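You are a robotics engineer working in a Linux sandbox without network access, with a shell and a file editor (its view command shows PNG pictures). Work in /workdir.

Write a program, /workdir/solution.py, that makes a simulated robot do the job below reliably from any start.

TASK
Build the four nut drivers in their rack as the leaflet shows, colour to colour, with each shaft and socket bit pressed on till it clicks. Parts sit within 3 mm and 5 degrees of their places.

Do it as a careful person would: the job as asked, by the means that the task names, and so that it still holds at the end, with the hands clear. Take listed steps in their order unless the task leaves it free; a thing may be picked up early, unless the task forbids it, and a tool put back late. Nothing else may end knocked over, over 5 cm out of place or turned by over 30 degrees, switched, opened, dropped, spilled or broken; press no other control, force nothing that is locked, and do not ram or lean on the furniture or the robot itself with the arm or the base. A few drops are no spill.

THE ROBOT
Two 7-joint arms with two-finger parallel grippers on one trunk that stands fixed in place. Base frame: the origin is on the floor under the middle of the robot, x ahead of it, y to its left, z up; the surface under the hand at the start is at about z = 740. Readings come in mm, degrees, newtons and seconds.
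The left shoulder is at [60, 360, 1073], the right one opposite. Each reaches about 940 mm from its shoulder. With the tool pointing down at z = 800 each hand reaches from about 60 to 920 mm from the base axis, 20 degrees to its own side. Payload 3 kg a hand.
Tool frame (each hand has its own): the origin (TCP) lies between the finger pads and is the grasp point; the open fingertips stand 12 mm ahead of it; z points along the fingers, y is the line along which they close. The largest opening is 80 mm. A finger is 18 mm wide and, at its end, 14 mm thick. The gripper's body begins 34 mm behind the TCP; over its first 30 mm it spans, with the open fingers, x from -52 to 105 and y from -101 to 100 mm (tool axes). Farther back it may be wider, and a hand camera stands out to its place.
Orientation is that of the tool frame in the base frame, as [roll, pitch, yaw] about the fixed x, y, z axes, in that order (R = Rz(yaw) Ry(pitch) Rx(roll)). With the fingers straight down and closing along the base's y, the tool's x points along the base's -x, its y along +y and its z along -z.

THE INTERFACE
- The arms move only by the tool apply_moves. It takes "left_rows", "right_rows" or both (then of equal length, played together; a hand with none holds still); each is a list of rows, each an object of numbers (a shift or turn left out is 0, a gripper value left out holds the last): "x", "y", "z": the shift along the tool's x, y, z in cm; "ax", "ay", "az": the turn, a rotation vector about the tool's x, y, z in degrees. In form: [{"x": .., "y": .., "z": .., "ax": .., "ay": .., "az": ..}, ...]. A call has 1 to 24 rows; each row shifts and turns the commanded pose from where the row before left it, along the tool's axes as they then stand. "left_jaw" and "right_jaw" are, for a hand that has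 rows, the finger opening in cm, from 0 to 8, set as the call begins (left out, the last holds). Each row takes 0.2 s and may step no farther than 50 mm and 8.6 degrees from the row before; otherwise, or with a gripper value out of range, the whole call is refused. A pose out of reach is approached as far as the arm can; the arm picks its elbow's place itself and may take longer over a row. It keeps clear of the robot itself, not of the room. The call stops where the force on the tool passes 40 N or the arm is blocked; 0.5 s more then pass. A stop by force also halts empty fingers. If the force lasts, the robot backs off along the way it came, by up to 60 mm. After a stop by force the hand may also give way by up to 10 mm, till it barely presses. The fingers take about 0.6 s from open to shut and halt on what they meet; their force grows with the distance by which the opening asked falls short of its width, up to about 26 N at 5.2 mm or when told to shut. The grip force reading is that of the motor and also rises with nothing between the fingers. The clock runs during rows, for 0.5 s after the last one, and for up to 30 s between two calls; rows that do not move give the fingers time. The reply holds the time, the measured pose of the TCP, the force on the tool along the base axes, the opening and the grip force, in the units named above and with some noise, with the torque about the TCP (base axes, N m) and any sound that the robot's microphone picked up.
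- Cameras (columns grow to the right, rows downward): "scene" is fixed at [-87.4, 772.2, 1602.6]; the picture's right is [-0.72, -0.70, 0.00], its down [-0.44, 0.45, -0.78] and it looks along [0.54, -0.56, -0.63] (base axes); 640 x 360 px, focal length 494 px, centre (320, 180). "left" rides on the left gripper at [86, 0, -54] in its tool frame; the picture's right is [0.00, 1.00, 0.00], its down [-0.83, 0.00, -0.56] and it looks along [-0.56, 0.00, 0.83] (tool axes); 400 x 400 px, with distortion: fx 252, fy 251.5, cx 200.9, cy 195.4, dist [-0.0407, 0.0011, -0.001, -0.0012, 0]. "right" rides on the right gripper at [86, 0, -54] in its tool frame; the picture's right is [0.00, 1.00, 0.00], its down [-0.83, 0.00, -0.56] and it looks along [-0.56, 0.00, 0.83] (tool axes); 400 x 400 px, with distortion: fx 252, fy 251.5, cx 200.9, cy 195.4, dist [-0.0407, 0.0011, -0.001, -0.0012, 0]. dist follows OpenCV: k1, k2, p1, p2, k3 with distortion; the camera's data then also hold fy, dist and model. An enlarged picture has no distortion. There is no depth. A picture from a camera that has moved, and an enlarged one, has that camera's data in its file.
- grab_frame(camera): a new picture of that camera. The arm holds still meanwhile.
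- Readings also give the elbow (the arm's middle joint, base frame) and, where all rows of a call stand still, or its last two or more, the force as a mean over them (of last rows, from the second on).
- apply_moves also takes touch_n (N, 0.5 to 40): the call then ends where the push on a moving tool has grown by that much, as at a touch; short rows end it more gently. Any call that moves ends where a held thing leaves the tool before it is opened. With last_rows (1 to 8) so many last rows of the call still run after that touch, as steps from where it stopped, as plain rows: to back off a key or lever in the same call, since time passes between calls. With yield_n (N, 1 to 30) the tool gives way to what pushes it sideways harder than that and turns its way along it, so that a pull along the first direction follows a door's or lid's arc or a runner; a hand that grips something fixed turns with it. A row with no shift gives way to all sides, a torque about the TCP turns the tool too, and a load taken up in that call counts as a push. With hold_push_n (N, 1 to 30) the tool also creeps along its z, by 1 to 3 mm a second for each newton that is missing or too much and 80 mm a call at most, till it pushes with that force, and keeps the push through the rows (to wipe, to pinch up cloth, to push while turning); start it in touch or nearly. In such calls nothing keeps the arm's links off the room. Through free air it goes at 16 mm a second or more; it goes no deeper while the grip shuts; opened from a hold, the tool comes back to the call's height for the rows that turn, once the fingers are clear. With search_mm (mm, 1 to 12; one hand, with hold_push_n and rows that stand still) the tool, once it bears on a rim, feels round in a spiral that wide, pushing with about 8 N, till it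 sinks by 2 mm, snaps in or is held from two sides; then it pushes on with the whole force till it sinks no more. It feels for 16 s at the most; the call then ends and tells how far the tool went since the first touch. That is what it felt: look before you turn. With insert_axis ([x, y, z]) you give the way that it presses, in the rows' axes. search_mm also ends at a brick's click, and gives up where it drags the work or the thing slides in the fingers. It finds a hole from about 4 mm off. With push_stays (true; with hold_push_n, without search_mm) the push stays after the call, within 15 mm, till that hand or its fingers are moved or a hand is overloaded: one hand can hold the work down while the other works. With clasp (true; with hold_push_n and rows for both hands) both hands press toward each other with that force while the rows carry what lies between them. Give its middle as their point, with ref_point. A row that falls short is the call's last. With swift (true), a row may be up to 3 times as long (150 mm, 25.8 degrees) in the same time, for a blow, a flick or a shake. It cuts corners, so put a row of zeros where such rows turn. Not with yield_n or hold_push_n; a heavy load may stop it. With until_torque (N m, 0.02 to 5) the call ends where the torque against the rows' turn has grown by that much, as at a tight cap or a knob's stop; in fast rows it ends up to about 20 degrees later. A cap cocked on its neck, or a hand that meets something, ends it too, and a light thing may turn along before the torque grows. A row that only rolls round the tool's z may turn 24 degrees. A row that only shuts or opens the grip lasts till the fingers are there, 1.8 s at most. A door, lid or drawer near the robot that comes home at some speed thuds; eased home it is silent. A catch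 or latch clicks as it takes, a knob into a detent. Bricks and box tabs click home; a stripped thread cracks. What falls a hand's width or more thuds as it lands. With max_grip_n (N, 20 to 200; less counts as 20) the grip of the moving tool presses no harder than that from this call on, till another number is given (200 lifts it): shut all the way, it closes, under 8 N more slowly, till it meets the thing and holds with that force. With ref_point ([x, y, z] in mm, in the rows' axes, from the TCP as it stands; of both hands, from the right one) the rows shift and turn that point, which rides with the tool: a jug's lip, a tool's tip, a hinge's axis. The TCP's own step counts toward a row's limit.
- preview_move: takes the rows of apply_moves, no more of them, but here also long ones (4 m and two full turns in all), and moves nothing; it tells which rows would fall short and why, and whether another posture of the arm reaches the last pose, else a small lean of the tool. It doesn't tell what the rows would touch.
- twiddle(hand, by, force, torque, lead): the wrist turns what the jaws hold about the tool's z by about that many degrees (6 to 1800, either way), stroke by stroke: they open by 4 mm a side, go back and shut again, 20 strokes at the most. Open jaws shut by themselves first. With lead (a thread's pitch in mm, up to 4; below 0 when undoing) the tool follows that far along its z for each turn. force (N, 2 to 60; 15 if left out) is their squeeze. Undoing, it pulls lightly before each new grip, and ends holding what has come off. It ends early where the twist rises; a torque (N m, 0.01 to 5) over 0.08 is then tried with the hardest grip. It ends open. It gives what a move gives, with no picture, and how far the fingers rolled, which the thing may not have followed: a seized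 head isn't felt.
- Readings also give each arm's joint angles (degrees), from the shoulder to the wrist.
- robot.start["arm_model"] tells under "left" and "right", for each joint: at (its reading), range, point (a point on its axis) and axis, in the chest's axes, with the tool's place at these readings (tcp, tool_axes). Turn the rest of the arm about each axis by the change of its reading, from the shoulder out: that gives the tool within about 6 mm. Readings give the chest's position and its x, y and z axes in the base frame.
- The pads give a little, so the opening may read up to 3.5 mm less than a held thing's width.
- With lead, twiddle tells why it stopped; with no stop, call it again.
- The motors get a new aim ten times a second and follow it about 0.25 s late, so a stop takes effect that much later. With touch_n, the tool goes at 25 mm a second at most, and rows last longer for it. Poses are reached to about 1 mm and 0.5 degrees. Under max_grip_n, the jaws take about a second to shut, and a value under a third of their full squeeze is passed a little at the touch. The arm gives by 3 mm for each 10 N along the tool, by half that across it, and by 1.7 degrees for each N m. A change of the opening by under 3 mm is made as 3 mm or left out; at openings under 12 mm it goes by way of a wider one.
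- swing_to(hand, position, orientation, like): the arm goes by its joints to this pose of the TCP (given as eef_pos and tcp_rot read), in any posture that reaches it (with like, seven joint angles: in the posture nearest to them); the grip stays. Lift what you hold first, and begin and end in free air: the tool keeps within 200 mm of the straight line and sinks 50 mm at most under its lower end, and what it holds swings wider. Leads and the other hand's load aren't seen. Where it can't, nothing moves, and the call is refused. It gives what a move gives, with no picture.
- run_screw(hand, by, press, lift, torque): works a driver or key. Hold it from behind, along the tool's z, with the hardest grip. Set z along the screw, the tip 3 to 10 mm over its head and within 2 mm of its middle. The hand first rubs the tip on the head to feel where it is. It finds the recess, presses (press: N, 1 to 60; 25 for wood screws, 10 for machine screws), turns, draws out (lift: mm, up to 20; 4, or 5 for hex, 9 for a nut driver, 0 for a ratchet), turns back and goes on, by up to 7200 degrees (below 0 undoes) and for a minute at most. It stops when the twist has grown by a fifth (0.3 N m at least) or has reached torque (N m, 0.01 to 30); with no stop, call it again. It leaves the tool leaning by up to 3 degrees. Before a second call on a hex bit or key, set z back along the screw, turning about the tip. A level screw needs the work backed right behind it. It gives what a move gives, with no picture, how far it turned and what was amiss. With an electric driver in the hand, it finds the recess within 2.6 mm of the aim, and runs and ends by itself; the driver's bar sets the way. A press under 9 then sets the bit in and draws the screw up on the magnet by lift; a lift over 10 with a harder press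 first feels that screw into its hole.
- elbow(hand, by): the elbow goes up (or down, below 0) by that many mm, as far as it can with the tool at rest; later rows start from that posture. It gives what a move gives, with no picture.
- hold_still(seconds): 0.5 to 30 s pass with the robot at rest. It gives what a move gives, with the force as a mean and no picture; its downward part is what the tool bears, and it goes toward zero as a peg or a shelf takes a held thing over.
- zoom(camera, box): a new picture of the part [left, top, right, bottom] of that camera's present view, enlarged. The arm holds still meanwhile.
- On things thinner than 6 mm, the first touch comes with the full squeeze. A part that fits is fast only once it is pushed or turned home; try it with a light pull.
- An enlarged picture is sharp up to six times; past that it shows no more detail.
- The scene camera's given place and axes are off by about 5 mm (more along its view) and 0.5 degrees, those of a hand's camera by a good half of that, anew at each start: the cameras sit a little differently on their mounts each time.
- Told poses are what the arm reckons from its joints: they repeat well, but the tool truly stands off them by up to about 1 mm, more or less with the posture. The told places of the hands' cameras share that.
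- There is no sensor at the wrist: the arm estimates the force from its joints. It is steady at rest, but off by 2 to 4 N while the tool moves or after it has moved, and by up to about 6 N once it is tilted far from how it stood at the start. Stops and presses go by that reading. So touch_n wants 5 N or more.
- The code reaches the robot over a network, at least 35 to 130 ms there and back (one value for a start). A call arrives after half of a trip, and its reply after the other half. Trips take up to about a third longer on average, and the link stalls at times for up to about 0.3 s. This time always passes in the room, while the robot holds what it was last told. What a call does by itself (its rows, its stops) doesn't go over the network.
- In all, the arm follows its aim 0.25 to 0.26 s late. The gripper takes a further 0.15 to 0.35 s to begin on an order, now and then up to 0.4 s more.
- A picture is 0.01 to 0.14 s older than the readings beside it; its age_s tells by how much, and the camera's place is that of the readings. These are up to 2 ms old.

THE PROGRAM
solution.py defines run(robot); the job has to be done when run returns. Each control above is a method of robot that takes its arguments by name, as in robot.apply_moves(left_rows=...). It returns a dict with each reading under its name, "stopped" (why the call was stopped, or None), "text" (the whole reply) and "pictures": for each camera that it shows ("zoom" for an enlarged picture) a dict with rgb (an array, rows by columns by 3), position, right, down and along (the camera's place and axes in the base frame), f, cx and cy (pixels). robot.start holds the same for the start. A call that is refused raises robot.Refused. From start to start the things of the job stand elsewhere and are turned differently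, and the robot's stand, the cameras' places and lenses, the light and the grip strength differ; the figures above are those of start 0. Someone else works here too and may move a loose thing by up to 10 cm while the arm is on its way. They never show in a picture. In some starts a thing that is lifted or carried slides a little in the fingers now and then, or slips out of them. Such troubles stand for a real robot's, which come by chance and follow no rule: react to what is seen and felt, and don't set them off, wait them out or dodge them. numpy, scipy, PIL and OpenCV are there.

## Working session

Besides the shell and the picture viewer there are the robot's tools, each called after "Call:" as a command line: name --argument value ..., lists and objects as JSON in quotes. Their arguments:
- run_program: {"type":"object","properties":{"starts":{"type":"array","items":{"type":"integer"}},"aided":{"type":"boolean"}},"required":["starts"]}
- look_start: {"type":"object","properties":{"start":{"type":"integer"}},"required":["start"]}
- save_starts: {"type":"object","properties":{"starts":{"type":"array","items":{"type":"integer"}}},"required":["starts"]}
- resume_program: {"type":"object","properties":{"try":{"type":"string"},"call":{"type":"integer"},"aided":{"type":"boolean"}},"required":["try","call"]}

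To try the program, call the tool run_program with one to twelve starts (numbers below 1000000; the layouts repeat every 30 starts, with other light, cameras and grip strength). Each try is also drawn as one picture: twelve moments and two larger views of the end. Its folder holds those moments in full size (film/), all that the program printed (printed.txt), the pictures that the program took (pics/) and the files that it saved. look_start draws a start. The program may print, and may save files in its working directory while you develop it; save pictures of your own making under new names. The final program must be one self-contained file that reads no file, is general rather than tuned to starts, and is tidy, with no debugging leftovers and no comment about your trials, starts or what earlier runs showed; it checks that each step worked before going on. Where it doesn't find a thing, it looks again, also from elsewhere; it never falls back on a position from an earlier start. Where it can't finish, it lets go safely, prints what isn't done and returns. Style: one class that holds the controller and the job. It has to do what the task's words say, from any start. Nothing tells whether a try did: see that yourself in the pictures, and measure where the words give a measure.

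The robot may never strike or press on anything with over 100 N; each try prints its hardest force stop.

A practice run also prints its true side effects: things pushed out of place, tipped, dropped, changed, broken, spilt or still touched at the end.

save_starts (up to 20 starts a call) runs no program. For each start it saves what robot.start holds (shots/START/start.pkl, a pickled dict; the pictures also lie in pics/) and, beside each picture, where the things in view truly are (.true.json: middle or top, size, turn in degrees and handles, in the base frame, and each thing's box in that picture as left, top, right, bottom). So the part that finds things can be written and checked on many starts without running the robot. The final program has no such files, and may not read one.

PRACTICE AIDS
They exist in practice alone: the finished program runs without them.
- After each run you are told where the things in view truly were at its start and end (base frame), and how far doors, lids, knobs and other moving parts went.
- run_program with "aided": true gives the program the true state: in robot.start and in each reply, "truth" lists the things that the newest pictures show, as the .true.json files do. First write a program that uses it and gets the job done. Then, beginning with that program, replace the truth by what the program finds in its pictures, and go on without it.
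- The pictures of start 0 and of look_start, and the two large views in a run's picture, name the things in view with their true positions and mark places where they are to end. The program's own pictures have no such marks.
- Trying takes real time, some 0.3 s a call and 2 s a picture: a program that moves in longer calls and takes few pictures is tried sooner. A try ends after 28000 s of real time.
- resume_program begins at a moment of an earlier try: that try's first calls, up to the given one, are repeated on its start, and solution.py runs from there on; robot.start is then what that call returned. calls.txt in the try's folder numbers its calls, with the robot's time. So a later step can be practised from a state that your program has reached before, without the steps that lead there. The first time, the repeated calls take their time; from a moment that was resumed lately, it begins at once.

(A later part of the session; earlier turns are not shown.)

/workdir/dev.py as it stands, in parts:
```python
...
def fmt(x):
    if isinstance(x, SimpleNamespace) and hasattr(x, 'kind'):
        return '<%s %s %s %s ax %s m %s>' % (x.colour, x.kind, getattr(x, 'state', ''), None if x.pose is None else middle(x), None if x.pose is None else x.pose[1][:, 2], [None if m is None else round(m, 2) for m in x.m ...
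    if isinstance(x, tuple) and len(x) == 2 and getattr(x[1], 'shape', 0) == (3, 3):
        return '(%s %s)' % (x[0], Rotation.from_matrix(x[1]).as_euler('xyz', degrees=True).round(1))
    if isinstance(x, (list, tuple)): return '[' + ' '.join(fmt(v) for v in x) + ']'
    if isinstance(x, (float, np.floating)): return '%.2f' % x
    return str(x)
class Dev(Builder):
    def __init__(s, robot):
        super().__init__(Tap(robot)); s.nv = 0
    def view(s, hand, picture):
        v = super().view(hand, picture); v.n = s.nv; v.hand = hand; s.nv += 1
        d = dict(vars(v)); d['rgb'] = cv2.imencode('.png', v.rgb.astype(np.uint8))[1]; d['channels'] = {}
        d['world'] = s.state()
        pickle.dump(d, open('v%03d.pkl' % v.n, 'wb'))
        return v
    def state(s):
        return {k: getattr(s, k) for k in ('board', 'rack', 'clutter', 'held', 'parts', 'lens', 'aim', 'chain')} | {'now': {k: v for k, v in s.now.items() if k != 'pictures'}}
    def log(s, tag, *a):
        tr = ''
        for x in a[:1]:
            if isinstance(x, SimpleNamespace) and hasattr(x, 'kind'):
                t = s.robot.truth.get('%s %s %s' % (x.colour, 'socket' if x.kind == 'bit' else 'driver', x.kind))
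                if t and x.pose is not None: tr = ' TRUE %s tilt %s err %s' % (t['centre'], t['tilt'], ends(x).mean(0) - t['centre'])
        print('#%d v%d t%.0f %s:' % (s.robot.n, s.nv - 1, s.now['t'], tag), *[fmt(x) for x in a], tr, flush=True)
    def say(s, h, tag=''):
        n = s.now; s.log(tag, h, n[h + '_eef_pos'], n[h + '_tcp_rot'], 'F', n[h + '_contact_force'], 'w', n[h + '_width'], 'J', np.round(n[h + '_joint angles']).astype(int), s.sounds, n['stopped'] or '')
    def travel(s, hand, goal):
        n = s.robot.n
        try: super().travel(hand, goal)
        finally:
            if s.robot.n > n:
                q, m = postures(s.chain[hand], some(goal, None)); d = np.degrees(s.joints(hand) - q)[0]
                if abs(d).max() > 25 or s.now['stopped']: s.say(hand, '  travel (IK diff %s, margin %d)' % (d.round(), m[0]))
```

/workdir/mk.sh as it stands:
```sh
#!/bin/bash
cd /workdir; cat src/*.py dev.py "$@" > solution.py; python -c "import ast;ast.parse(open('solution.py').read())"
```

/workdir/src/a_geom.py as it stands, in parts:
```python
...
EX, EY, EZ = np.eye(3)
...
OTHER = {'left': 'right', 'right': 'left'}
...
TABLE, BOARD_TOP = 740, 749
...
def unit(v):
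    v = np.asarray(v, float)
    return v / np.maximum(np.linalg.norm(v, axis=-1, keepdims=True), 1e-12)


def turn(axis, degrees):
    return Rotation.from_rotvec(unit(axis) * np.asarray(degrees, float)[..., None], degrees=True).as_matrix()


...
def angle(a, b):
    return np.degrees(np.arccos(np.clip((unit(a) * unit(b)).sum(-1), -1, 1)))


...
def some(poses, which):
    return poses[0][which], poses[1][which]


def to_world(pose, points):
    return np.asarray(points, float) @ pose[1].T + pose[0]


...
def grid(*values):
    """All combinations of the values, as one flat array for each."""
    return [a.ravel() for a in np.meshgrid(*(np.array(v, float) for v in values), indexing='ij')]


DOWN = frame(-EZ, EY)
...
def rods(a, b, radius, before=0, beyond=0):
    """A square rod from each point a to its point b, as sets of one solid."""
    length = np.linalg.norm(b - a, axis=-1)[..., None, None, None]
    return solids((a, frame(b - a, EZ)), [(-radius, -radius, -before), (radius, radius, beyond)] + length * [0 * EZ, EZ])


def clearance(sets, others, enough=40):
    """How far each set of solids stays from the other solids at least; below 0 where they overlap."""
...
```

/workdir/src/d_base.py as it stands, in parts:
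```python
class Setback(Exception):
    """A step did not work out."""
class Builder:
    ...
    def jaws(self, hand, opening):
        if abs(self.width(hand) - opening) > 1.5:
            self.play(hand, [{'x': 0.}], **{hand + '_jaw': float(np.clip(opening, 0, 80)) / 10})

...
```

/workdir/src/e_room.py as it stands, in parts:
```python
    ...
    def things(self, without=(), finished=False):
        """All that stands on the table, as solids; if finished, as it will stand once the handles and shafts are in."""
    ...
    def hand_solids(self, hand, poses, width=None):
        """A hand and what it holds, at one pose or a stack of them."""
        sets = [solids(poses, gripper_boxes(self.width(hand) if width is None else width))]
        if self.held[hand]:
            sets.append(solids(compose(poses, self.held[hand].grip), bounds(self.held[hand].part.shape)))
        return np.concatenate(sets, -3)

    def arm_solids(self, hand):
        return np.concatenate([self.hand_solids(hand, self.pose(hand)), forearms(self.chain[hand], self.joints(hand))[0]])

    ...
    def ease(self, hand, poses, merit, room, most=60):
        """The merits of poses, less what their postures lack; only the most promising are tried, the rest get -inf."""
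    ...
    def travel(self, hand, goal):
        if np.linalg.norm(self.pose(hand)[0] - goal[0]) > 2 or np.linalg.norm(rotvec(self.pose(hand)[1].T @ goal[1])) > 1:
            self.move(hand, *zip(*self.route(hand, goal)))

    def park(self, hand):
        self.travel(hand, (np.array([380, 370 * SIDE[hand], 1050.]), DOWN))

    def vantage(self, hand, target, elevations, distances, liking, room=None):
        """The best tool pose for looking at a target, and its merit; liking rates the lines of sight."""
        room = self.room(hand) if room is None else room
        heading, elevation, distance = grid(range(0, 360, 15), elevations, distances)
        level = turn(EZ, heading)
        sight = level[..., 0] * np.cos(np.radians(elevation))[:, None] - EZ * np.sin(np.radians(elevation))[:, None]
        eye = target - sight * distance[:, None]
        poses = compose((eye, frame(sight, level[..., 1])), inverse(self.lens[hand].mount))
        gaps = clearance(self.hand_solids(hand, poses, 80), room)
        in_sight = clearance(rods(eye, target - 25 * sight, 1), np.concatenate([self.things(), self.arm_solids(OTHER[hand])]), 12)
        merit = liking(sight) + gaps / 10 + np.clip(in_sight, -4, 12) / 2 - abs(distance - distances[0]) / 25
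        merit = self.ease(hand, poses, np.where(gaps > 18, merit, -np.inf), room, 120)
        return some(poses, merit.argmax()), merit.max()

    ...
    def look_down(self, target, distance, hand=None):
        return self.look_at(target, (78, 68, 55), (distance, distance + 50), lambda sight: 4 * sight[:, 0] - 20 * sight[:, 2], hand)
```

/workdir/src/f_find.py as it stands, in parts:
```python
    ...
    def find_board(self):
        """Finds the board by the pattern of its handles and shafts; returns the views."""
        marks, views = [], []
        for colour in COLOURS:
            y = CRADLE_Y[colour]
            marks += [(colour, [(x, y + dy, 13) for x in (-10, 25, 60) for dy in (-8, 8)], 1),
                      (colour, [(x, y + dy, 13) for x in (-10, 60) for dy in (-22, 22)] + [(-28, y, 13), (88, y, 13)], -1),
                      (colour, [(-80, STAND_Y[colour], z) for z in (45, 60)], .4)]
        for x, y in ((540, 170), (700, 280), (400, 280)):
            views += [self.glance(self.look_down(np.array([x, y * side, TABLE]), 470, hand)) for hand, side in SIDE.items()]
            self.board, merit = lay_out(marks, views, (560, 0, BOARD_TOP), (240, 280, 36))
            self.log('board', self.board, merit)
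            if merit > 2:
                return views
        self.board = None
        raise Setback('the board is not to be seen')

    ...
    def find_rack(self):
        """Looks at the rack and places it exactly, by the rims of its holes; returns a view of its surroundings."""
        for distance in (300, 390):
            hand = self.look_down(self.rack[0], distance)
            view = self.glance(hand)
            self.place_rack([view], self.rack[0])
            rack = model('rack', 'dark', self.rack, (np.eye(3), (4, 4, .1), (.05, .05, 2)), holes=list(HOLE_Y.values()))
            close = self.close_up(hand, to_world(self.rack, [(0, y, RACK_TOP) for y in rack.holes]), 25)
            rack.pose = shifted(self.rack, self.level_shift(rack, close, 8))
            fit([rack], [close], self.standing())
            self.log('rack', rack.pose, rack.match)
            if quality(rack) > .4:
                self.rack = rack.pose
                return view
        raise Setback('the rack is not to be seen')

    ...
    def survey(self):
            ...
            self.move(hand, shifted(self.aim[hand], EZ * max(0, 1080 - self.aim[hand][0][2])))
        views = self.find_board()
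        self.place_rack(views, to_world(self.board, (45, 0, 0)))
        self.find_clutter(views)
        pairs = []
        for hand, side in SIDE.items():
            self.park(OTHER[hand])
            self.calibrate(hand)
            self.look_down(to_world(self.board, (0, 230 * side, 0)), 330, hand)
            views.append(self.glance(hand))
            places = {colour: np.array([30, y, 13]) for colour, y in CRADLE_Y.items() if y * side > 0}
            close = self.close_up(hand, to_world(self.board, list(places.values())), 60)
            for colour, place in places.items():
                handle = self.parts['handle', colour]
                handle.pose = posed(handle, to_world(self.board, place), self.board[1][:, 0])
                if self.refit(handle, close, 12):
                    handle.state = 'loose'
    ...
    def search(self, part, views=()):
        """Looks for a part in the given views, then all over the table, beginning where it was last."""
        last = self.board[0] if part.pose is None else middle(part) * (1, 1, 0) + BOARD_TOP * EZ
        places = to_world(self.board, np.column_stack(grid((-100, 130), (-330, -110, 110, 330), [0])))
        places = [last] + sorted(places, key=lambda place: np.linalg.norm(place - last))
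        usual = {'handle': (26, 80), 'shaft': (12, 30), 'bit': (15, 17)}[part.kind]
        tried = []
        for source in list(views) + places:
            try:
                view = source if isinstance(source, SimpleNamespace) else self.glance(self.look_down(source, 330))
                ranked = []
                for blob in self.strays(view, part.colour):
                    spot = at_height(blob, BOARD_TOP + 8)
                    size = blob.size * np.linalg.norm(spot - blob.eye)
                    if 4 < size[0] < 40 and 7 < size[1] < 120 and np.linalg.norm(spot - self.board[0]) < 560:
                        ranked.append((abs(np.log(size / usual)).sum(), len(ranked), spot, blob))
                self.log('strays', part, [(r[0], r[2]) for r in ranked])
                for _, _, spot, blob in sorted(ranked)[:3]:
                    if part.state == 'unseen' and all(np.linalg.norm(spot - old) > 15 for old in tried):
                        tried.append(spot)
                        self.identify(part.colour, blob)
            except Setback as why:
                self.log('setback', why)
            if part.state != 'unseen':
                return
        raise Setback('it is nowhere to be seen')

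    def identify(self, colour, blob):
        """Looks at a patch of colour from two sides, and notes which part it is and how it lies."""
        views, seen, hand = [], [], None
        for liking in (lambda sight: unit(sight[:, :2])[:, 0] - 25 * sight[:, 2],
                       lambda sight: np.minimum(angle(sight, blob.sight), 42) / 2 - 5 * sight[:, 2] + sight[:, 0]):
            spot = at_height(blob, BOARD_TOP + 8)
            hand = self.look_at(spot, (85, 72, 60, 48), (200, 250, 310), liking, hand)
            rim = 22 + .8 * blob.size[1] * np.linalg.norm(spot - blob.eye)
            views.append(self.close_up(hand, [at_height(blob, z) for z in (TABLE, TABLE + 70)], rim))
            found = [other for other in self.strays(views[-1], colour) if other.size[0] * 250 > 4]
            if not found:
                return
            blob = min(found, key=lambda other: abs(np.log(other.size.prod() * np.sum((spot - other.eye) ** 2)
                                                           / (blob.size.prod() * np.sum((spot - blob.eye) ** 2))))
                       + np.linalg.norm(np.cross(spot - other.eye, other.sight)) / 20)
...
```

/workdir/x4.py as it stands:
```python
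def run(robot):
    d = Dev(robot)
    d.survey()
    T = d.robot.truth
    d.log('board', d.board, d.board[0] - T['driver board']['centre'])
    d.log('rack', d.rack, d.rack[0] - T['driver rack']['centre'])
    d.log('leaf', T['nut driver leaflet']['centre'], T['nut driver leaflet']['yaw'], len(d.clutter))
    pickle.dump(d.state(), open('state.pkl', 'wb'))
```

View /tmp/m.png

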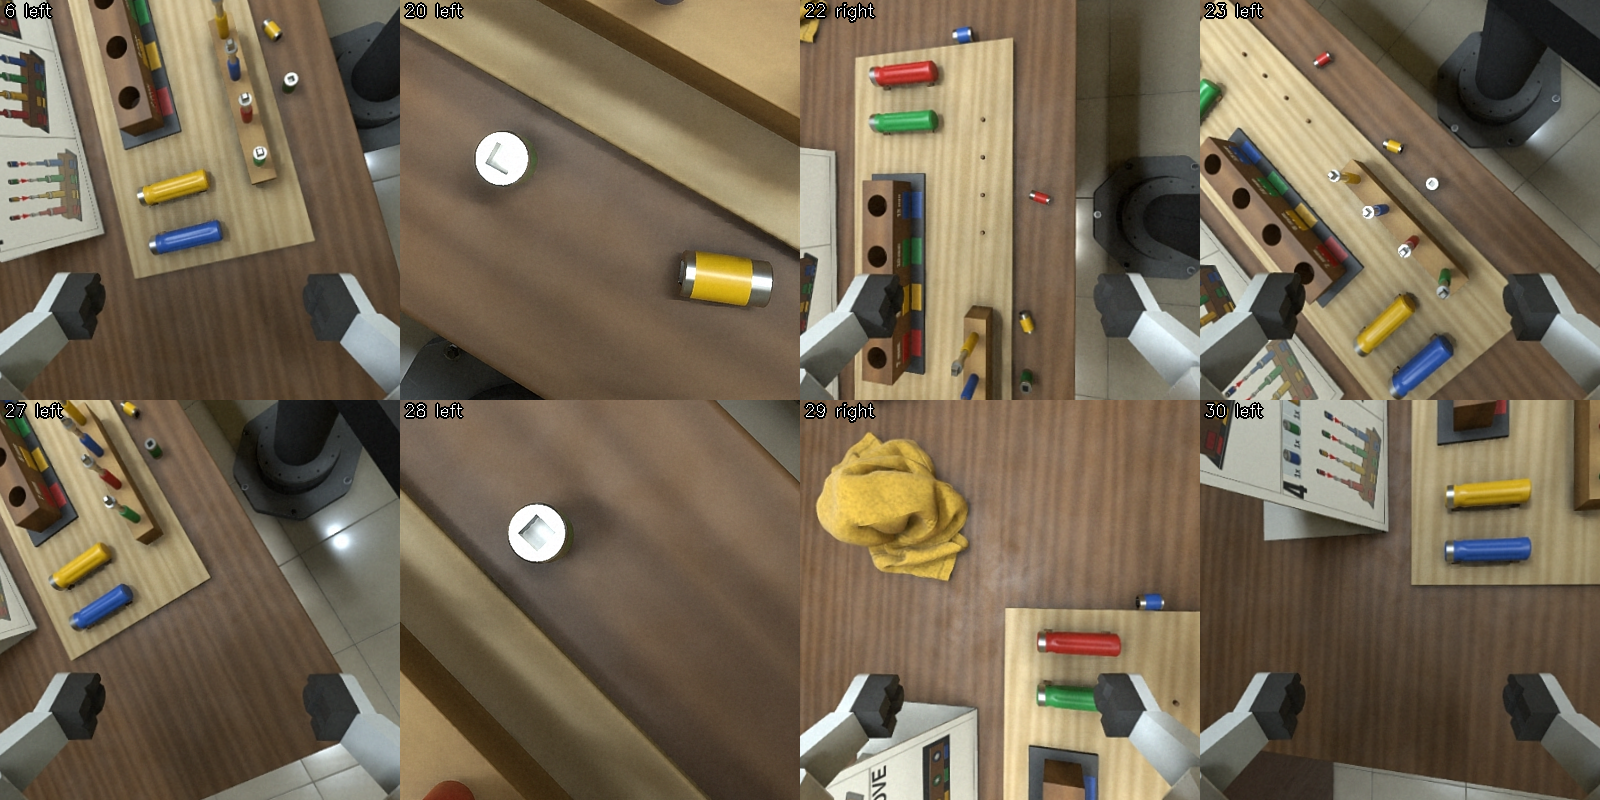

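```bash
cd /workdir; python - <<'E'
s=open('src/e_room.py').read()
s=s[:s.index("    def vantage")]+'''    def vantage(self, hand, target, elevations, distances, liking, pitches=(0,), room=None):
        """The best tool pose for looking at a target, and its merit; liking rates the lines of sight.

        The first elevation, distance and pitch of the tool are liked best."""
        room, mount = self.room(hand) if room is None else room, self.lens[hand].mount
        heading, elevation, distance, pitch = grid(range(0, 360, 15), elevations, distances, pitches)
        sight, R = (turn(EZ, heading) @ turn(EY, elevation))[..., 0], turn(EZ, heading) @ turn(EY, -pitch) @ DOWN
        eye = target - sight * distance[:, None]
        poses = eye - R @ mount[0], R
        gaps = clearance(self.hand_solids(hand, poses, 80), room)
        in_sight = clearance(rods(eye, target - 25 * sight, 1), np.concatenate([self.things(), self.arm_solids(OTHER[hand])]), 12)
        merit = (liking(sight) + gaps / 10 + np.clip(in_sight, -4, 12) / 1.5 - abs(distance - distances[0]) / 25
                 - abs(elevation - elevations[0]) / 8 - abs(pitch - pitches[0]) / 8)
        merit = self.ease(hand, poses, np.where(gaps > 18, merit, -np.inf), room, 120)
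        return some(poses, merit.argmax()), merit.max()

    def look_at(self, target, distance, liking=lambda sight: 6 * sight[:, 0], hand=None):
        """Takes a free hand's camera to where it sees the target from above, and returns that hand."""
        nearer = 'left' if target[1] > 0 else 'right'
        for hand in [hand] if hand else [h for h in (nearer, OTHER[nearer]) if not self.held[h]]:
            if not self.held[OTHER[hand]] and abs(self.pose(OTHER[hand])[0][1] - target[1]) < 330:
                self.park(OTHER[hand])
            pose, merit = self.vantage(hand, target, (62, 54, 70), distance + np.array([0, 50, 110]), liking)
            if np.isfinite(merit):
                self.jaws(hand, 80)
                self.travel(hand, pose)
                return hand
        raise Setback('there is no place to look from')
'''
open('src/e_room.py','w').write(s)
s=open('src/f_find.py').read()
s=s.replace("self.look_down(np.array([x, y * side, TABLE]), 470, hand)","self.look_at(np.array([x, y * side, TABLE]), 480, hand=hand)")
s=s.replace("for x, y in ((540, 170), (700, 280), (400, 280)):","for x, y in ((600, 170), (750, 280), (450, 280)):")
s=s.replace("self.look_down(self.rack[0], distance)","self.look_at(self.rack[0], distance)")
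s=s.replace("self.look_down(to_world(self.board, (0, 230 * side, 0)), 330, hand)","self.look_at(to_world(self.board, (20, 230 * side, 0)), 330, lambda sight: -6 * sight[:, 0], hand)")
s=s.replace("self.look_down(source, 330)","self.look_at(source, 330, lambda sight: -sight @ (source - self.rack[0]) / 30)")
s=s.replace('''        for liking in (lambda sight: unit(sight[:, :2])[:, 0] - 25 * sight[:, 2],
                       lambda sight: np.minimum(angle(sight, blob.sight), 42) / 2 - 5 * sight[:, 2] + sight[:, 0]):''','''        for liking in (lambda sight: 2 * sight[:, 0], lambda sight: np.minimum(angle(sight, blob.sight), 45) / 2 + sight[:, 0]):''')
s=s.replace("self.look_at(spot, (85, 72, 60, 48), (200, 250, 310), liking, hand)","self.look_at(spot, 190, liking, hand)")
open('src/f_find.py','w').write(s)
s=open('dev.py').read()
s=s.replace("*[fmt(x) for x in a], tr, flush=True)","*[fmt(x) for x in a], tr, file=LOG, flush=True)").replace("class Dev(Builder):","LOG = open('log.txt', 'w') if __name__ != 'vt' and 'vt.py' not in sys.argv[0] else sys.stdout\nclass Dev(Builder):")
open('dev.py','w').write(s)
E
./mk.sh x4.py
```

```text
(no output)
```

Call:
run_program --starts '[1,26]' --aided true

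```text
start 1: the program ran to its end; ended at 153 s after 65 calls; force stops 0; side effects: none; picture: runs/020_start1/film.png
truly, at the start (base frame, mm): red driver handle middle [630.0, -245.0, 762.0], turned -90.0 degrees; yellow driver handle middle [630.0, 240.0, 762.0], turned -90.0 degrees; green driver handle middle [630.0, -180.0, 762.0], turned -90.0 degrees; blue driver handle middle [630.0, 305.0, 762.0], turned -90.0 degrees; red driver shaft middle [520.0, 190.0, 800.0], turned -90.0 degrees; red socket bit middle [556.0, 118.0, 755.0], turned -76.0 degrees; yellow driver shaft middle [520.0, 90.0, 800.0], turned -90.0 degrees; yellow socket bit middle [567.0, -50.0, 756.0], turned 138.0 degrees; green driver shaft middle [520.0, 240.0, 800.0], turned -90.0 degrees; green socket bit middle [466.0, 243.0, 748.0], turned 105.0 degrees; blue driver shaft middle [520.0, 140.0, 800.0], turned -90.0 degrees; blue socket bit middle [705.0, -175.0, 758.0], turned -51.0 degrees; driver rack middle [645.0, 30.0, 772.0], turned -90.0 degrees; driver board middle [600.0, 30.0, 762.0], turned -90.0 degrees; nut driver leaflet middle [884.0, 83.0, 873.0], turned -95.0 degrees
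truly, at the end (base frame, mm): red driver handle middle [630.0, -245.0, 762.0], turned -90.0 degrees; yellow driver handle middle [630.0, 240.0, 762.0], turned -90.0 degrees; green driver handle middle [630.0, -180.0, 762.0], turned -90.0 degrees; blue driver handle middle [630.0, 305.0, 762.0], turned -90.0 degrees; red driver shaft middle [520.0, 190.0, 800.0], turned -90.0 degrees; red socket bit middle [556.0, 118.0, 755.0], turned -76.0 degrees; yellow driver shaft middle [520.0, 90.0, 800.0], turned -90.0 degrees; yellow socket bit middle [567.0, -50.0, 756.0], turned 138.0 degrees; green driver shaft middle [520.0, 240.0, 800.0], turned -90.0 degrees; green socket bit middle [466.0, 243.0, 748.0], turned 105.0 degrees; blue driver shaft middle [520.0, 140.0, 800.0], turned -90.0 degrees; blue socket bit middle [705.0, -175.0, 758.0], turned -51.0 degrees; driver rack middle [645.0, 30.0, 772.0], turned -90.0 degrees; driver board middle [600.0, 30.0, 762.0], turned -90.0 degrees; yellow t-shirt middle [873.0, -420.0, 772.0], its own corners (two of the hem, then the upper outer ends) [[794.0, -425.0, 741.0], [866.0, -416.0, 741.0], [922.0, -519.0, 741.0], [818.0, -343.0, 741.0]], the middle of its top edge [957.0, -443.0, 745.0], 20% lying open; nut driver leaflet middle [884.0, 83.0, 873.0], turned -95.0 degrees

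start 26: the program crashed; ended at 208 s after 91 calls; force stops 0; side effects: none; picture: runs/020_start26/film.png
truly, at the start (base frame, mm): red driver handle middle [580.0, -245.0, 762.0], turned -90.0 degrees; yellow driver handle middle [580.0, 240.0, 762.0], turned -90.0 degrees; green driver handle middle [580.0, -180.0, 762.0], turned -90.0 degrees; blue driver handle middle [580.0, 305.0, 762.0], turned -90.0 degrees; red driver shaft middle [470.0, 190.0, 800.0], turned -90.0 degrees; red socket bit middle [395.0, -77.0, 746.0], turned -19.0 degrees; yellow driver shaft middle [470.0, 90.0, 800.0], turned -90.0 degrees; yellow socket bit middle [412.0, 84.0, 747.0], turned -68.0 degrees; green driver shaft middle [470.0, 240.0, 800.0], turned -90.0 degrees; green socket bit middle [411.0, 157.0, 752.0], turned -179.0 degrees; blue driver shaft middle [470.0, 140.0, 800.0], turned -90.0 degrees; blue socket bit middle [498.0, -295.0, 749.0], turned 2.0 degrees; driver rack middle [595.0, 30.0, 772.0], turned -90.0 degrees; driver board middle [550.0, 30.0, 762.0], turned -90.0 degrees; nut driver leaflet middle [801.0, 65.0, 873.0], turned -89.0 degrees
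truly, at the end (base frame, mm): red driver handle middle [580.0, -245.0, 762.0], turned -90.0 degrees; yellow driver handle middle [580.0, 240.0, 762.0], turned -90.0 degrees; green driver handle middle [580.0, -180.0, 762.0], turned -90.0 degrees; blue driver handle middle [580.0, 305.0, 762.0], turned -90.0 degrees; red driver shaft middle [470.0, 190.0, 800.0], turned -90.0 degrees; red socket bit middle [395.0, -77.0, 746.0], turned -19.0 degrees; yellow driver shaft middle [470.0, 90.0, 800.0], turned -90.0 degrees; yellow socket bit middle [412.0, 84.0, 747.0], turned -68.0 degrees; green driver shaft middle [470.0, 240.0, 800.0], turned -90.0 degrees; green socket bit middle [411.0, 157.0, 752.0], turned -179.0 degrees; blue driver shaft middle [470.0, 140.0, 800.0], turned -90.0 degrees; blue socket bit middle [498.0, -295.0, 749.0], turned 2.0 degrees; yellow t-shirt middle [823.0, -421.0, 772.0], its own corners (two of the hem, then the upper outer ends) [[744.0, -425.0, 741.0], [816.0, -417.0, 741.0], [872.0, -519.0, 741.0], [768.0, -344.0, 741.0]], the middle of its top edge [907.0, -443.0, 745.0], 20% lying open; nut driver leaflet middle [801.0, 65.0, 873.0], turned -89.0 degrees
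Traceback (most recent call last):
  File "solution.py", line 1085, in run
    d.survey()
    ~~~~~~~~^^
  File "solution.py", line 930, in survey
    self.search(part, views[::-1])
    ~~~~~~~~~~~^^^^^^^^^^^^^^^^^^^
  File "solution.py", line 979, in search
    raise Setback('it is nowhere to be seen')
<run_path>.Setback: it is nowhere to be seen
```

```bash
cd /workdir; grep -h -vE "strays.*\[\] |calibrate" runs/020_start{1,26}/log.txt | sed -e 's/ax \[[^]]*\]//; s/> ([^)]*)/>/; s/TRUE.*err/err/' | cut -c1-200
```

```text
#7 v1 t11 board: ([599.   29.5 749. ] [0.  0.  0.5]) 5.23 
#7 v1 t11 leaflet: ([787.99  87.42 740.  ] [ 0.   0.  -4.5]) 1.17 
#14 v4 t27   travel (IK diff [-23.   4.  27.  -0. -12.   2.   8.], margin 55): left [649.80 94.90 1018.80] [-179.80 0.10 0.00] F [0.00 -0.40 0.60] w 79.90 J [  -7   24   36   99  -16   62 -146]   
#16 v5 t30   travel (IK diff [-26.   3.  29.  -0. -13.   1.   8.], margin 38): left [686.40 259.70 986.80] [-179.90 0.10 -0.10] F [-0.30 -0.10 -0.90] w 79.90 J [ -19   23   32  104  -14   57 -162]   
#18 v7 t30 refit: <yellow handle unseen [631.05 240.   761.9 ]  m [0.84]>  err [ 1.05 -0.   -0.1 ]
#18 v7 t30 refit: <blue handle unseen [631.78 304.79 761.9 ]  m [0.81]>  err [ 1.78 -0.21 -0.1 ]
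#20 v7 t38   travel (IK diff [-26.  -3.  24.  -1.  19.   2. -16.], margin 14): left [380.80 370.50 1049.60] [180.00 0.00 179.80] F [1.20 -1.00 -0.60] w 79.90 J [-26 -44  23 159  18  64 -17]   
#26 v10 t50   travel (IK diff [-23.   8.  30.  -1. -18.   4.  10.], margin 63): right [649.30 -33.00 1019.30] [179.90 -0.20 -0.10] F [0.00 0.80 -0.90] w 79.90 J [ -10   34   49   92  -27   67 -135]   
#28 v11 t53   travel (IK diff [-29.   8.  35.  -1. -20.   4.  12.], margin 47): right [688.60 -199.10 986.90] [179.80 0.00 0.00] F [-1.70 1.10 -0.10] w 79.90 J [ -27   31   48  100  -26   61 -150]   
#30 v13 t53 refit: <red handle unseen [ 628.8  -241.07  761.89]  m [0.82]>  err [-1.2   3.93 -0.11]
#30 v13 t53 refit: <green handle unseen [ 628.89 -176.52  761.89]  m [0.81]>  err [-1.11  3.48 -0.11]
#32 v13 t61   travel (IK diff [-28.  -5.  26.  -1.  21.   4. -17.], margin 14): right [380.00 -369.00 1050.50] [-180.00 0.10 179.90] F [0.60 1.50 -0.80] w 79.90 J [-32 -46  29 158  23  66 -21]   
#33 v13 t65   travel (IK diff [-30.   7.  34.  -1. -19.   3.  12.], margin 66): left [594.10 31.20 959.70] [-179.90 0.00 179.80] F [0.10 0.10 -1.00] w 79.90 J [-10  28  46 107 -24  55  47]   
#35 v15 t65 rack: ([646.16  29.44 749.  ] [ 0.  -0.  -0.1]) [0.57] 
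#35 v15 t65 leaflet: ([789.13  88.28 740.  ] [ 0.   0.  -4.5]) 1.95 
#35 v15 t65 strays: <red bit unseen None ax None m []> [[0.43 [556.06 120.44 757.  ]] [0.43 [666.31  -9.03 757.  ]]] 
#45 v17 t101   travel (IK diff [-46.  17.  48.  -3. -42.  13.  27.], margin 52): left [582.20 118.70 857.20] [-179.80 0.20 -0.10] F [0.00 0.00 0.00] w 79.90 J [ -30   40   57  119  -48   48 -125]   
#46 v18 t101 identify: <red bit  [556.97 119.28 755.01]  m [0.85, 0.88]> [[s 0.50] [s 0.56] [b 0.87] [b 0.87]] 0.85  err [ 1.12 -0.22  0.03]
#46 v18 t101 found: <red bit loose [556.97 119.31 755.1 ]  m []>  err [ 1.12 -0.18  0.1 ]
#46 v18 t101 strays: <yellow bit unseen None ax None m []> [[0.32 [569.47 -51.96 757.  ]]] 
#48 v18 t111   travel (IK diff [-33.  -6.  32.  -1.  24.   5. -21.], margin 14): left [380.30 369.70 1050.00] [-180.00 -0.10 179.90] F [0.90 -0.20 -0.50] w 79.90 J [-34 -47  30 158  23  66 -22]   
#52 v19 t122   travel (IK diff [-35.  15.  38.  -3. -32.  10.  20.], margin 56): right [571.90 -53.10 871.80] [180.00 0.10 -60.00] F [0.70 -0.30 -1.40] w 79.90 J [-21  40  56 114 -45  50 -61]   
#53 v20 t122 identify: <yellow bit  [567.84 -49.36 756.35]  m [0.83, 0.88]> [[b 0.42] [b 0.51] [b 0.82] [b 0.85]] 0.79  err [-0.34  1.56  0.33]
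#53 v20 t122 found: <yellow bit loose [567.86 -49.25 755.85]  m []>  err [-0.34  1.66 -0.15]
#53 v20 t122 strays: <green bit unseen None ax None m []> [[0.18 [463.58 240.7  757.  ]]] 
#55 v20 t130   travel (IK diff [-27.  -5.  25.  -1.  20.   4. -17.], margin 14): right [380.90 -370.00 1050.20] [179.90 0.00 -179.80] F [-0.70 0.00 -1.00] w 79.90 J [-31 -46  28 158  22  66 -21]   
#56 v20 t133   travel (IK diff [-61.   1.  60.  -0.  -5.   0.   3.], margin 20): left [459.90 241.00 871.60] [179.90 0.00 179.90] F [0.20 0.10 -0.30] w 79.90 J [-51   2  67 153  -5  26  20]   
#59 v21 t141   travel (IK diff [-51.  -2.  51.  -0.   7.   1.  -5.], margin 25): left [486.20 255.60 915.00] [-179.80 0.30 30.30] F [-0.10 0.10 -0.70] w 79.90 J [ -42   -5   57  148    7   35 -141]   
#60 v22 t141 identify: <green bit  [466.16 240.91 748.1 ]  m [0.85, 0.9]> [[b 0.31] [b 0.32] [b 0.54] [b 0.88]] -0.83  err [-0.79 -3.25  0.08]
#60 v22 t141 found: <green bit loose [466.15 240.84 747.65]  m []>  err [ 1.1  -1.   -0.35]
#60 v22 t141 strays: <blue bit unseen None ax None m []> [[0.29 [ 710.17 -181.58  757.  ]]] 
#64 v23 t153   travel (IK diff [-34.  16.  43.  -3. -39.  12.  21.], margin 62): right [708.60 -175.60 871.00] [179.90 -0.10 -45.20] F [0.90 -0.60 -0.30] w 79.90 J [-28  52  54  95 -48  59 -92]   
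#65 v24 t153 identify: <blue bit  [ 704.11 -172.05  759.81]  m [0.64, 0.9]> [[b 0.29] [b 0.34] [b 0.50] [b 0.77]] 0.71  err [0.02 1.77 1.86]
#65 v24 t153 found: <blue bit loose [ 703.92 -171.77  758.1 ]  m []>  err [-0.15  2.06  0.1 ]
#65 v24 t153 board: ([600.13  31.96 749.  ] [ 0.   0.  -0.3]) [  0.13   1.96 -13.  ] 
#65 v24 t153 rack: ([646.16  29.44 749.  ] [ 0.  -0.  -0.1]) [  1.16  -0.56 -23.  ] 
#65 v24 t153 leaf: [884.00 83.00 873.00] -95.00 10 
#6 v1 t7 board: ([547.5  29.5 749. ] [0. 0. 0.]) 4.58 
#6 v1 t7 leaflet: ([703.  63. 740.] [0. 0. 1.]) 1.04 
#17 v7 t25 refit: <yellow handle unseen [578.86 241.1  761.86]  m [0.88]>  err [-1.14  1.1  -0.14]
#17 v7 t25 refit: <blue handle unseen [579.16 305.78 761.9 ]  m [0.87]>  err [-0.84  0.78 -0.1 ]
#19 v7 t34   travel (IK diff [-26.  -4.  25.  -1.  20.   3. -16.], margin 14): left [380.40 369.50 1050.00] [180.00 0.20 -179.90] F [-0.50 -0.10 0.90] w 80.00 J [-28 -45  25 159  19  65 -18]   
#27 v11 t49   travel (IK diff [-25.   2.  27.  -0.  -9.   1.   6.], margin 44): right [637.10 -202.60 987.70] [179.90 0.10 0.00] F [-1.70 0.40 1.10] w 80.00 J [ -12   16   29  113   -9   54 -158]   
#29 v13 t49 refit: <red handle unseen [ 579.65 -247.36  761.9 ]  m [0.82]>  err [-0.35 -2.36 -0.1 ]
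#29 v13 t49 refit: <green handle unseen [ 579.85 -182.68  761.89]  m [0.88]>  err [-0.15 -2.68 -0.11]
#31 v13 t57   travel (IK diff [-25.  -2.  24.  -1.  19.   2. -16.], margin 14): right [379.90 -369.30 1050.70] [179.90 -0.10 -180.00] F [1.30 1.70 0.30] w 80.00 J [-23 -44  20 159  16  64 -15]   
#32 v13 t61   travel (IK diff [-38.   9.  41.  -1. -20.   3.  13.], margin 55): left [537.80 25.40 960.10] [-179.90 0.00 179.70] F [-0.60 1.20 0.70] w 80.00 J [-18  23  56 117 -24  52  51]   
#34 v15 t61 rack: ([594.83  29.97 748.98] [ 0.  0. -0.]) [0.87] 
#34 v15 t61 leaflet: ([701.88  61.48 740.  ] [0. 0. 1.]) 2.12 
#34 v15 t61 strays: <red bit unseen None ax None m []> [[0.78 [401.25 -80.84 757.  ]]] 
#36 v15 t69   travel (IK diff [-52.   5.  49.  -0. -15.   1.  11.], margin 24): right [397.80 -79.80 871.50] [180.00 -0.20 179.80] F [0.40 0.70 1.60] w 80.00 J [-27   9  64 149 -17  28  52]   
#39 v16 t79   travel (IK diff [-73.  43.  68.  -5. -63.  26.  43.], margin 24): right [393.70 -76.80 871.60] [179.80 -0.10 45.10] F [-1.20 1.60 1.50] w 80.00 J [ -48   46   83  144  -65   53 -141]   
#40 v17 t79 identify: <red bit  [394.45 -78.6  747.29]  m [0.89, 0.97]> [[s 0.41] [s 0.43] [b 0.93] [b 0.93]] 0.75  err [ 0.88 -2.07  1.32]
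#40 v17 t79 found: <red bit loose [394.43 -78.74 746.1 ]  m []>  err [ 0.86 -2.21  0.1 ]
#40 v17 t79 strays: <yellow bit unseen None ax None m []> [[1.38 [580.56   8.32 757.  ]] [1.28 [580.63 -17.29 757.  ]]] 
#42 v17 t88   travel (IK diff [-25.   5.  26.  -1. -21.   4.  14.], margin 58): right [554.50 -16.30 857.70] [-180.00 0.00 179.90] F [0.10 0.30 2.60] w 80.00 J [  1  32  35 115 -27  41  53]   
#45 v18 t94   travel (IK diff [-38.  14.  43.  -3. -36.  10.  22.], margin 63): right [574.80 -6.40 872.00] [180.00 0.00 -74.90] F [-0.70 1.40 -0.30] w 80.00 J [-12  42  51 108 -42  51 -44]   
#46 v19 t94 identify: <yellow bit  [515.76  -7.31 845.73]  m [0.09, 0.6]> [[b 0.25] [b 0.25] [s 0.26] [b 0.34]] 0.18  err [102.42 -90.62  98.73]
#47 v19 t100   travel (IK diff [-28.  -3.  27.  -0.  20.   2. -18.], margin 14): right [380.00 -369.20 1049.90] [-180.00 0.10 -179.70] F [-1.30 0.90 -0.30] w 80.00 J [-26 -44  23 159  18  64 -17]   
#50 v20 t110   travel (IK diff [-37.  14.  40.  -3. -36.  10.  22.], margin 60): left [573.60 24.50 856.40] [180.00 -0.10 90.10] F [-1.40 0.30 0.90] w 80.00 J [-14  43  51 110 -44  49 -29]   
#51 v21 t110 strays: <yellow bit unseen None ax None m []> [[0.52 [421.06  78.74 757.  ]]] 
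#52 v21 t115   travel (IK diff [-34.   4.  32.  -0. -12.   1.   9.], margin 28): left [419.30 77.70 870.90] [180.00 0.20 -164.90] F [0.90 0.30 2.50] w 80.00 J [-14  10  50 146 -16  29  65]   
#55 v22 t123   travel (IK diff [-33.   3.  32.  -0.  -9.   1.   7.], margin 25): left [408.60 85.30 870.90] [-179.90 0.00 30.00] F [0.90 1.30 1.50] w 80.00 J [ -14    7   51  148  -12   28 -103]   
#56 v23 t123 identify: <yellow bit  [410.61  85.69 748.52]  m [0.9, 0.9]> [[s 0.44] [b 0.78] [b 0.90] [b 0.90]] -0.86  err [-1.97  3.07  1.49]
#56 v23 t123 found: <yellow bit loose [410.6   85.75 746.85]  m []>  err [-0.83  0.36 -0.15]
#56 v23 t123 strays: <green bit unseen None ax None m []> [[1.17 [419.84 160.94 757.  ]]] 
#58 v23 t131   travel (IK diff [-59.  -0.  59.  -0.   0.   0.  -0.], margin 19): left [417.20 160.90 870.80] [179.70 0.00 180.00] F [0.00 1.20 2.00] w 80.00 J [-44   0  73 155   0  26  29]   
#62 v25 t140 identify: <green bit  [409.64 157.42 753.78]  m [0.43, 0.55]> [[b 0.18] [b 0.19] [s 0.24] [b 0.49]] 0.00  err [-1.34  0.35  3.28]
#65 v26 t149 strays: <green bit unseen None ax None m []> [[1.55 [410.77 148.   757.  ]]] 
#70 v28 t159 identify: <green bit  [409.52 157.45 753.95]  m [0.38, 0.53]> [[b 0.17] [b 0.18] [s 0.33] [b 0.46]] -0.78  err [-1.44  0.37  3.45]
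#72 v28 t166   travel (IK diff [-25.  -3.  24.  -1.  18.   3. -16.], margin 14): left [380.00 371.20 1049.60] [-179.90 -0.20 179.90] F [-1.00 0.90 0.00] w 80.00 J [-27 -44  24 158  18  65 -18]   
#73 v28 t170   travel (IK diff [-27.  -4.  27.  -0.  12.   2.  -9.], margin 24): right [414.50 -140.10 987.40] [180.00 -0.10 -119.90] F [-1.30 -1.40 1.10] w 80.00 J [ -6 -20  38 149  16  48 -40]   
#74 v29 t170 strays: <green bit unseen None ax None m []> [[0.65 [410.21 142.74 757.  ]]] 
#75 v29 t174   travel (IK diff [-28.  -3.  26.  -1.  20.   3. -17.], margin 14): right [380.00 -370.00 1050.20] [-179.90 -0.20 179.80] F [0.20 2.30 -0.60] w 80.00 J [-26 -44  23 158  17  64 -16]   
#78 v30 t180   travel (IK diff [-26.  -3.  24.  -1.  19.   3. -16.], margin 14): left [379.80 370.50 1050.20] [-180.00 -0.10 -180.00] F [0.70 0.60 2.40] w 80.00 J [-27 -44  24 159  18  65 -18]   
#79 v30 t184   travel (IK diff [-24.   3.  28.  -0. -14.   1.   8.], margin 73): right [677.60 -150.10 987.70] [179.90 0.10 -90.00] F [-1.30 1.10 1.30] w 80.00 J [ -9  26  31 100 -15  58 -62]   
#82 v31 t193   travel (IK diff [-23.   3.  25.  -0. -12.   1.   7.], margin 69): left [679.00 207.30 986.00] [-179.90 0.00 90.10] F [0.90 0.50 2.20] w 80.00 J [-14  23  31 104 -14  57 -67]   
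#85 v33 t196 strays: <green bit unseen None ax None m []> [[0.95 [411.85 170.27 757.  ]]] 
#87 v34 t202 strays: <green bit unseen None ax None m []> [[0.79 [415.93 135.73 757.  ]]] 
#91 v36 t208 strays: <green bit unseen None ax None m []> [[1.05 [419.7  140.42 757.  ]]] 
```

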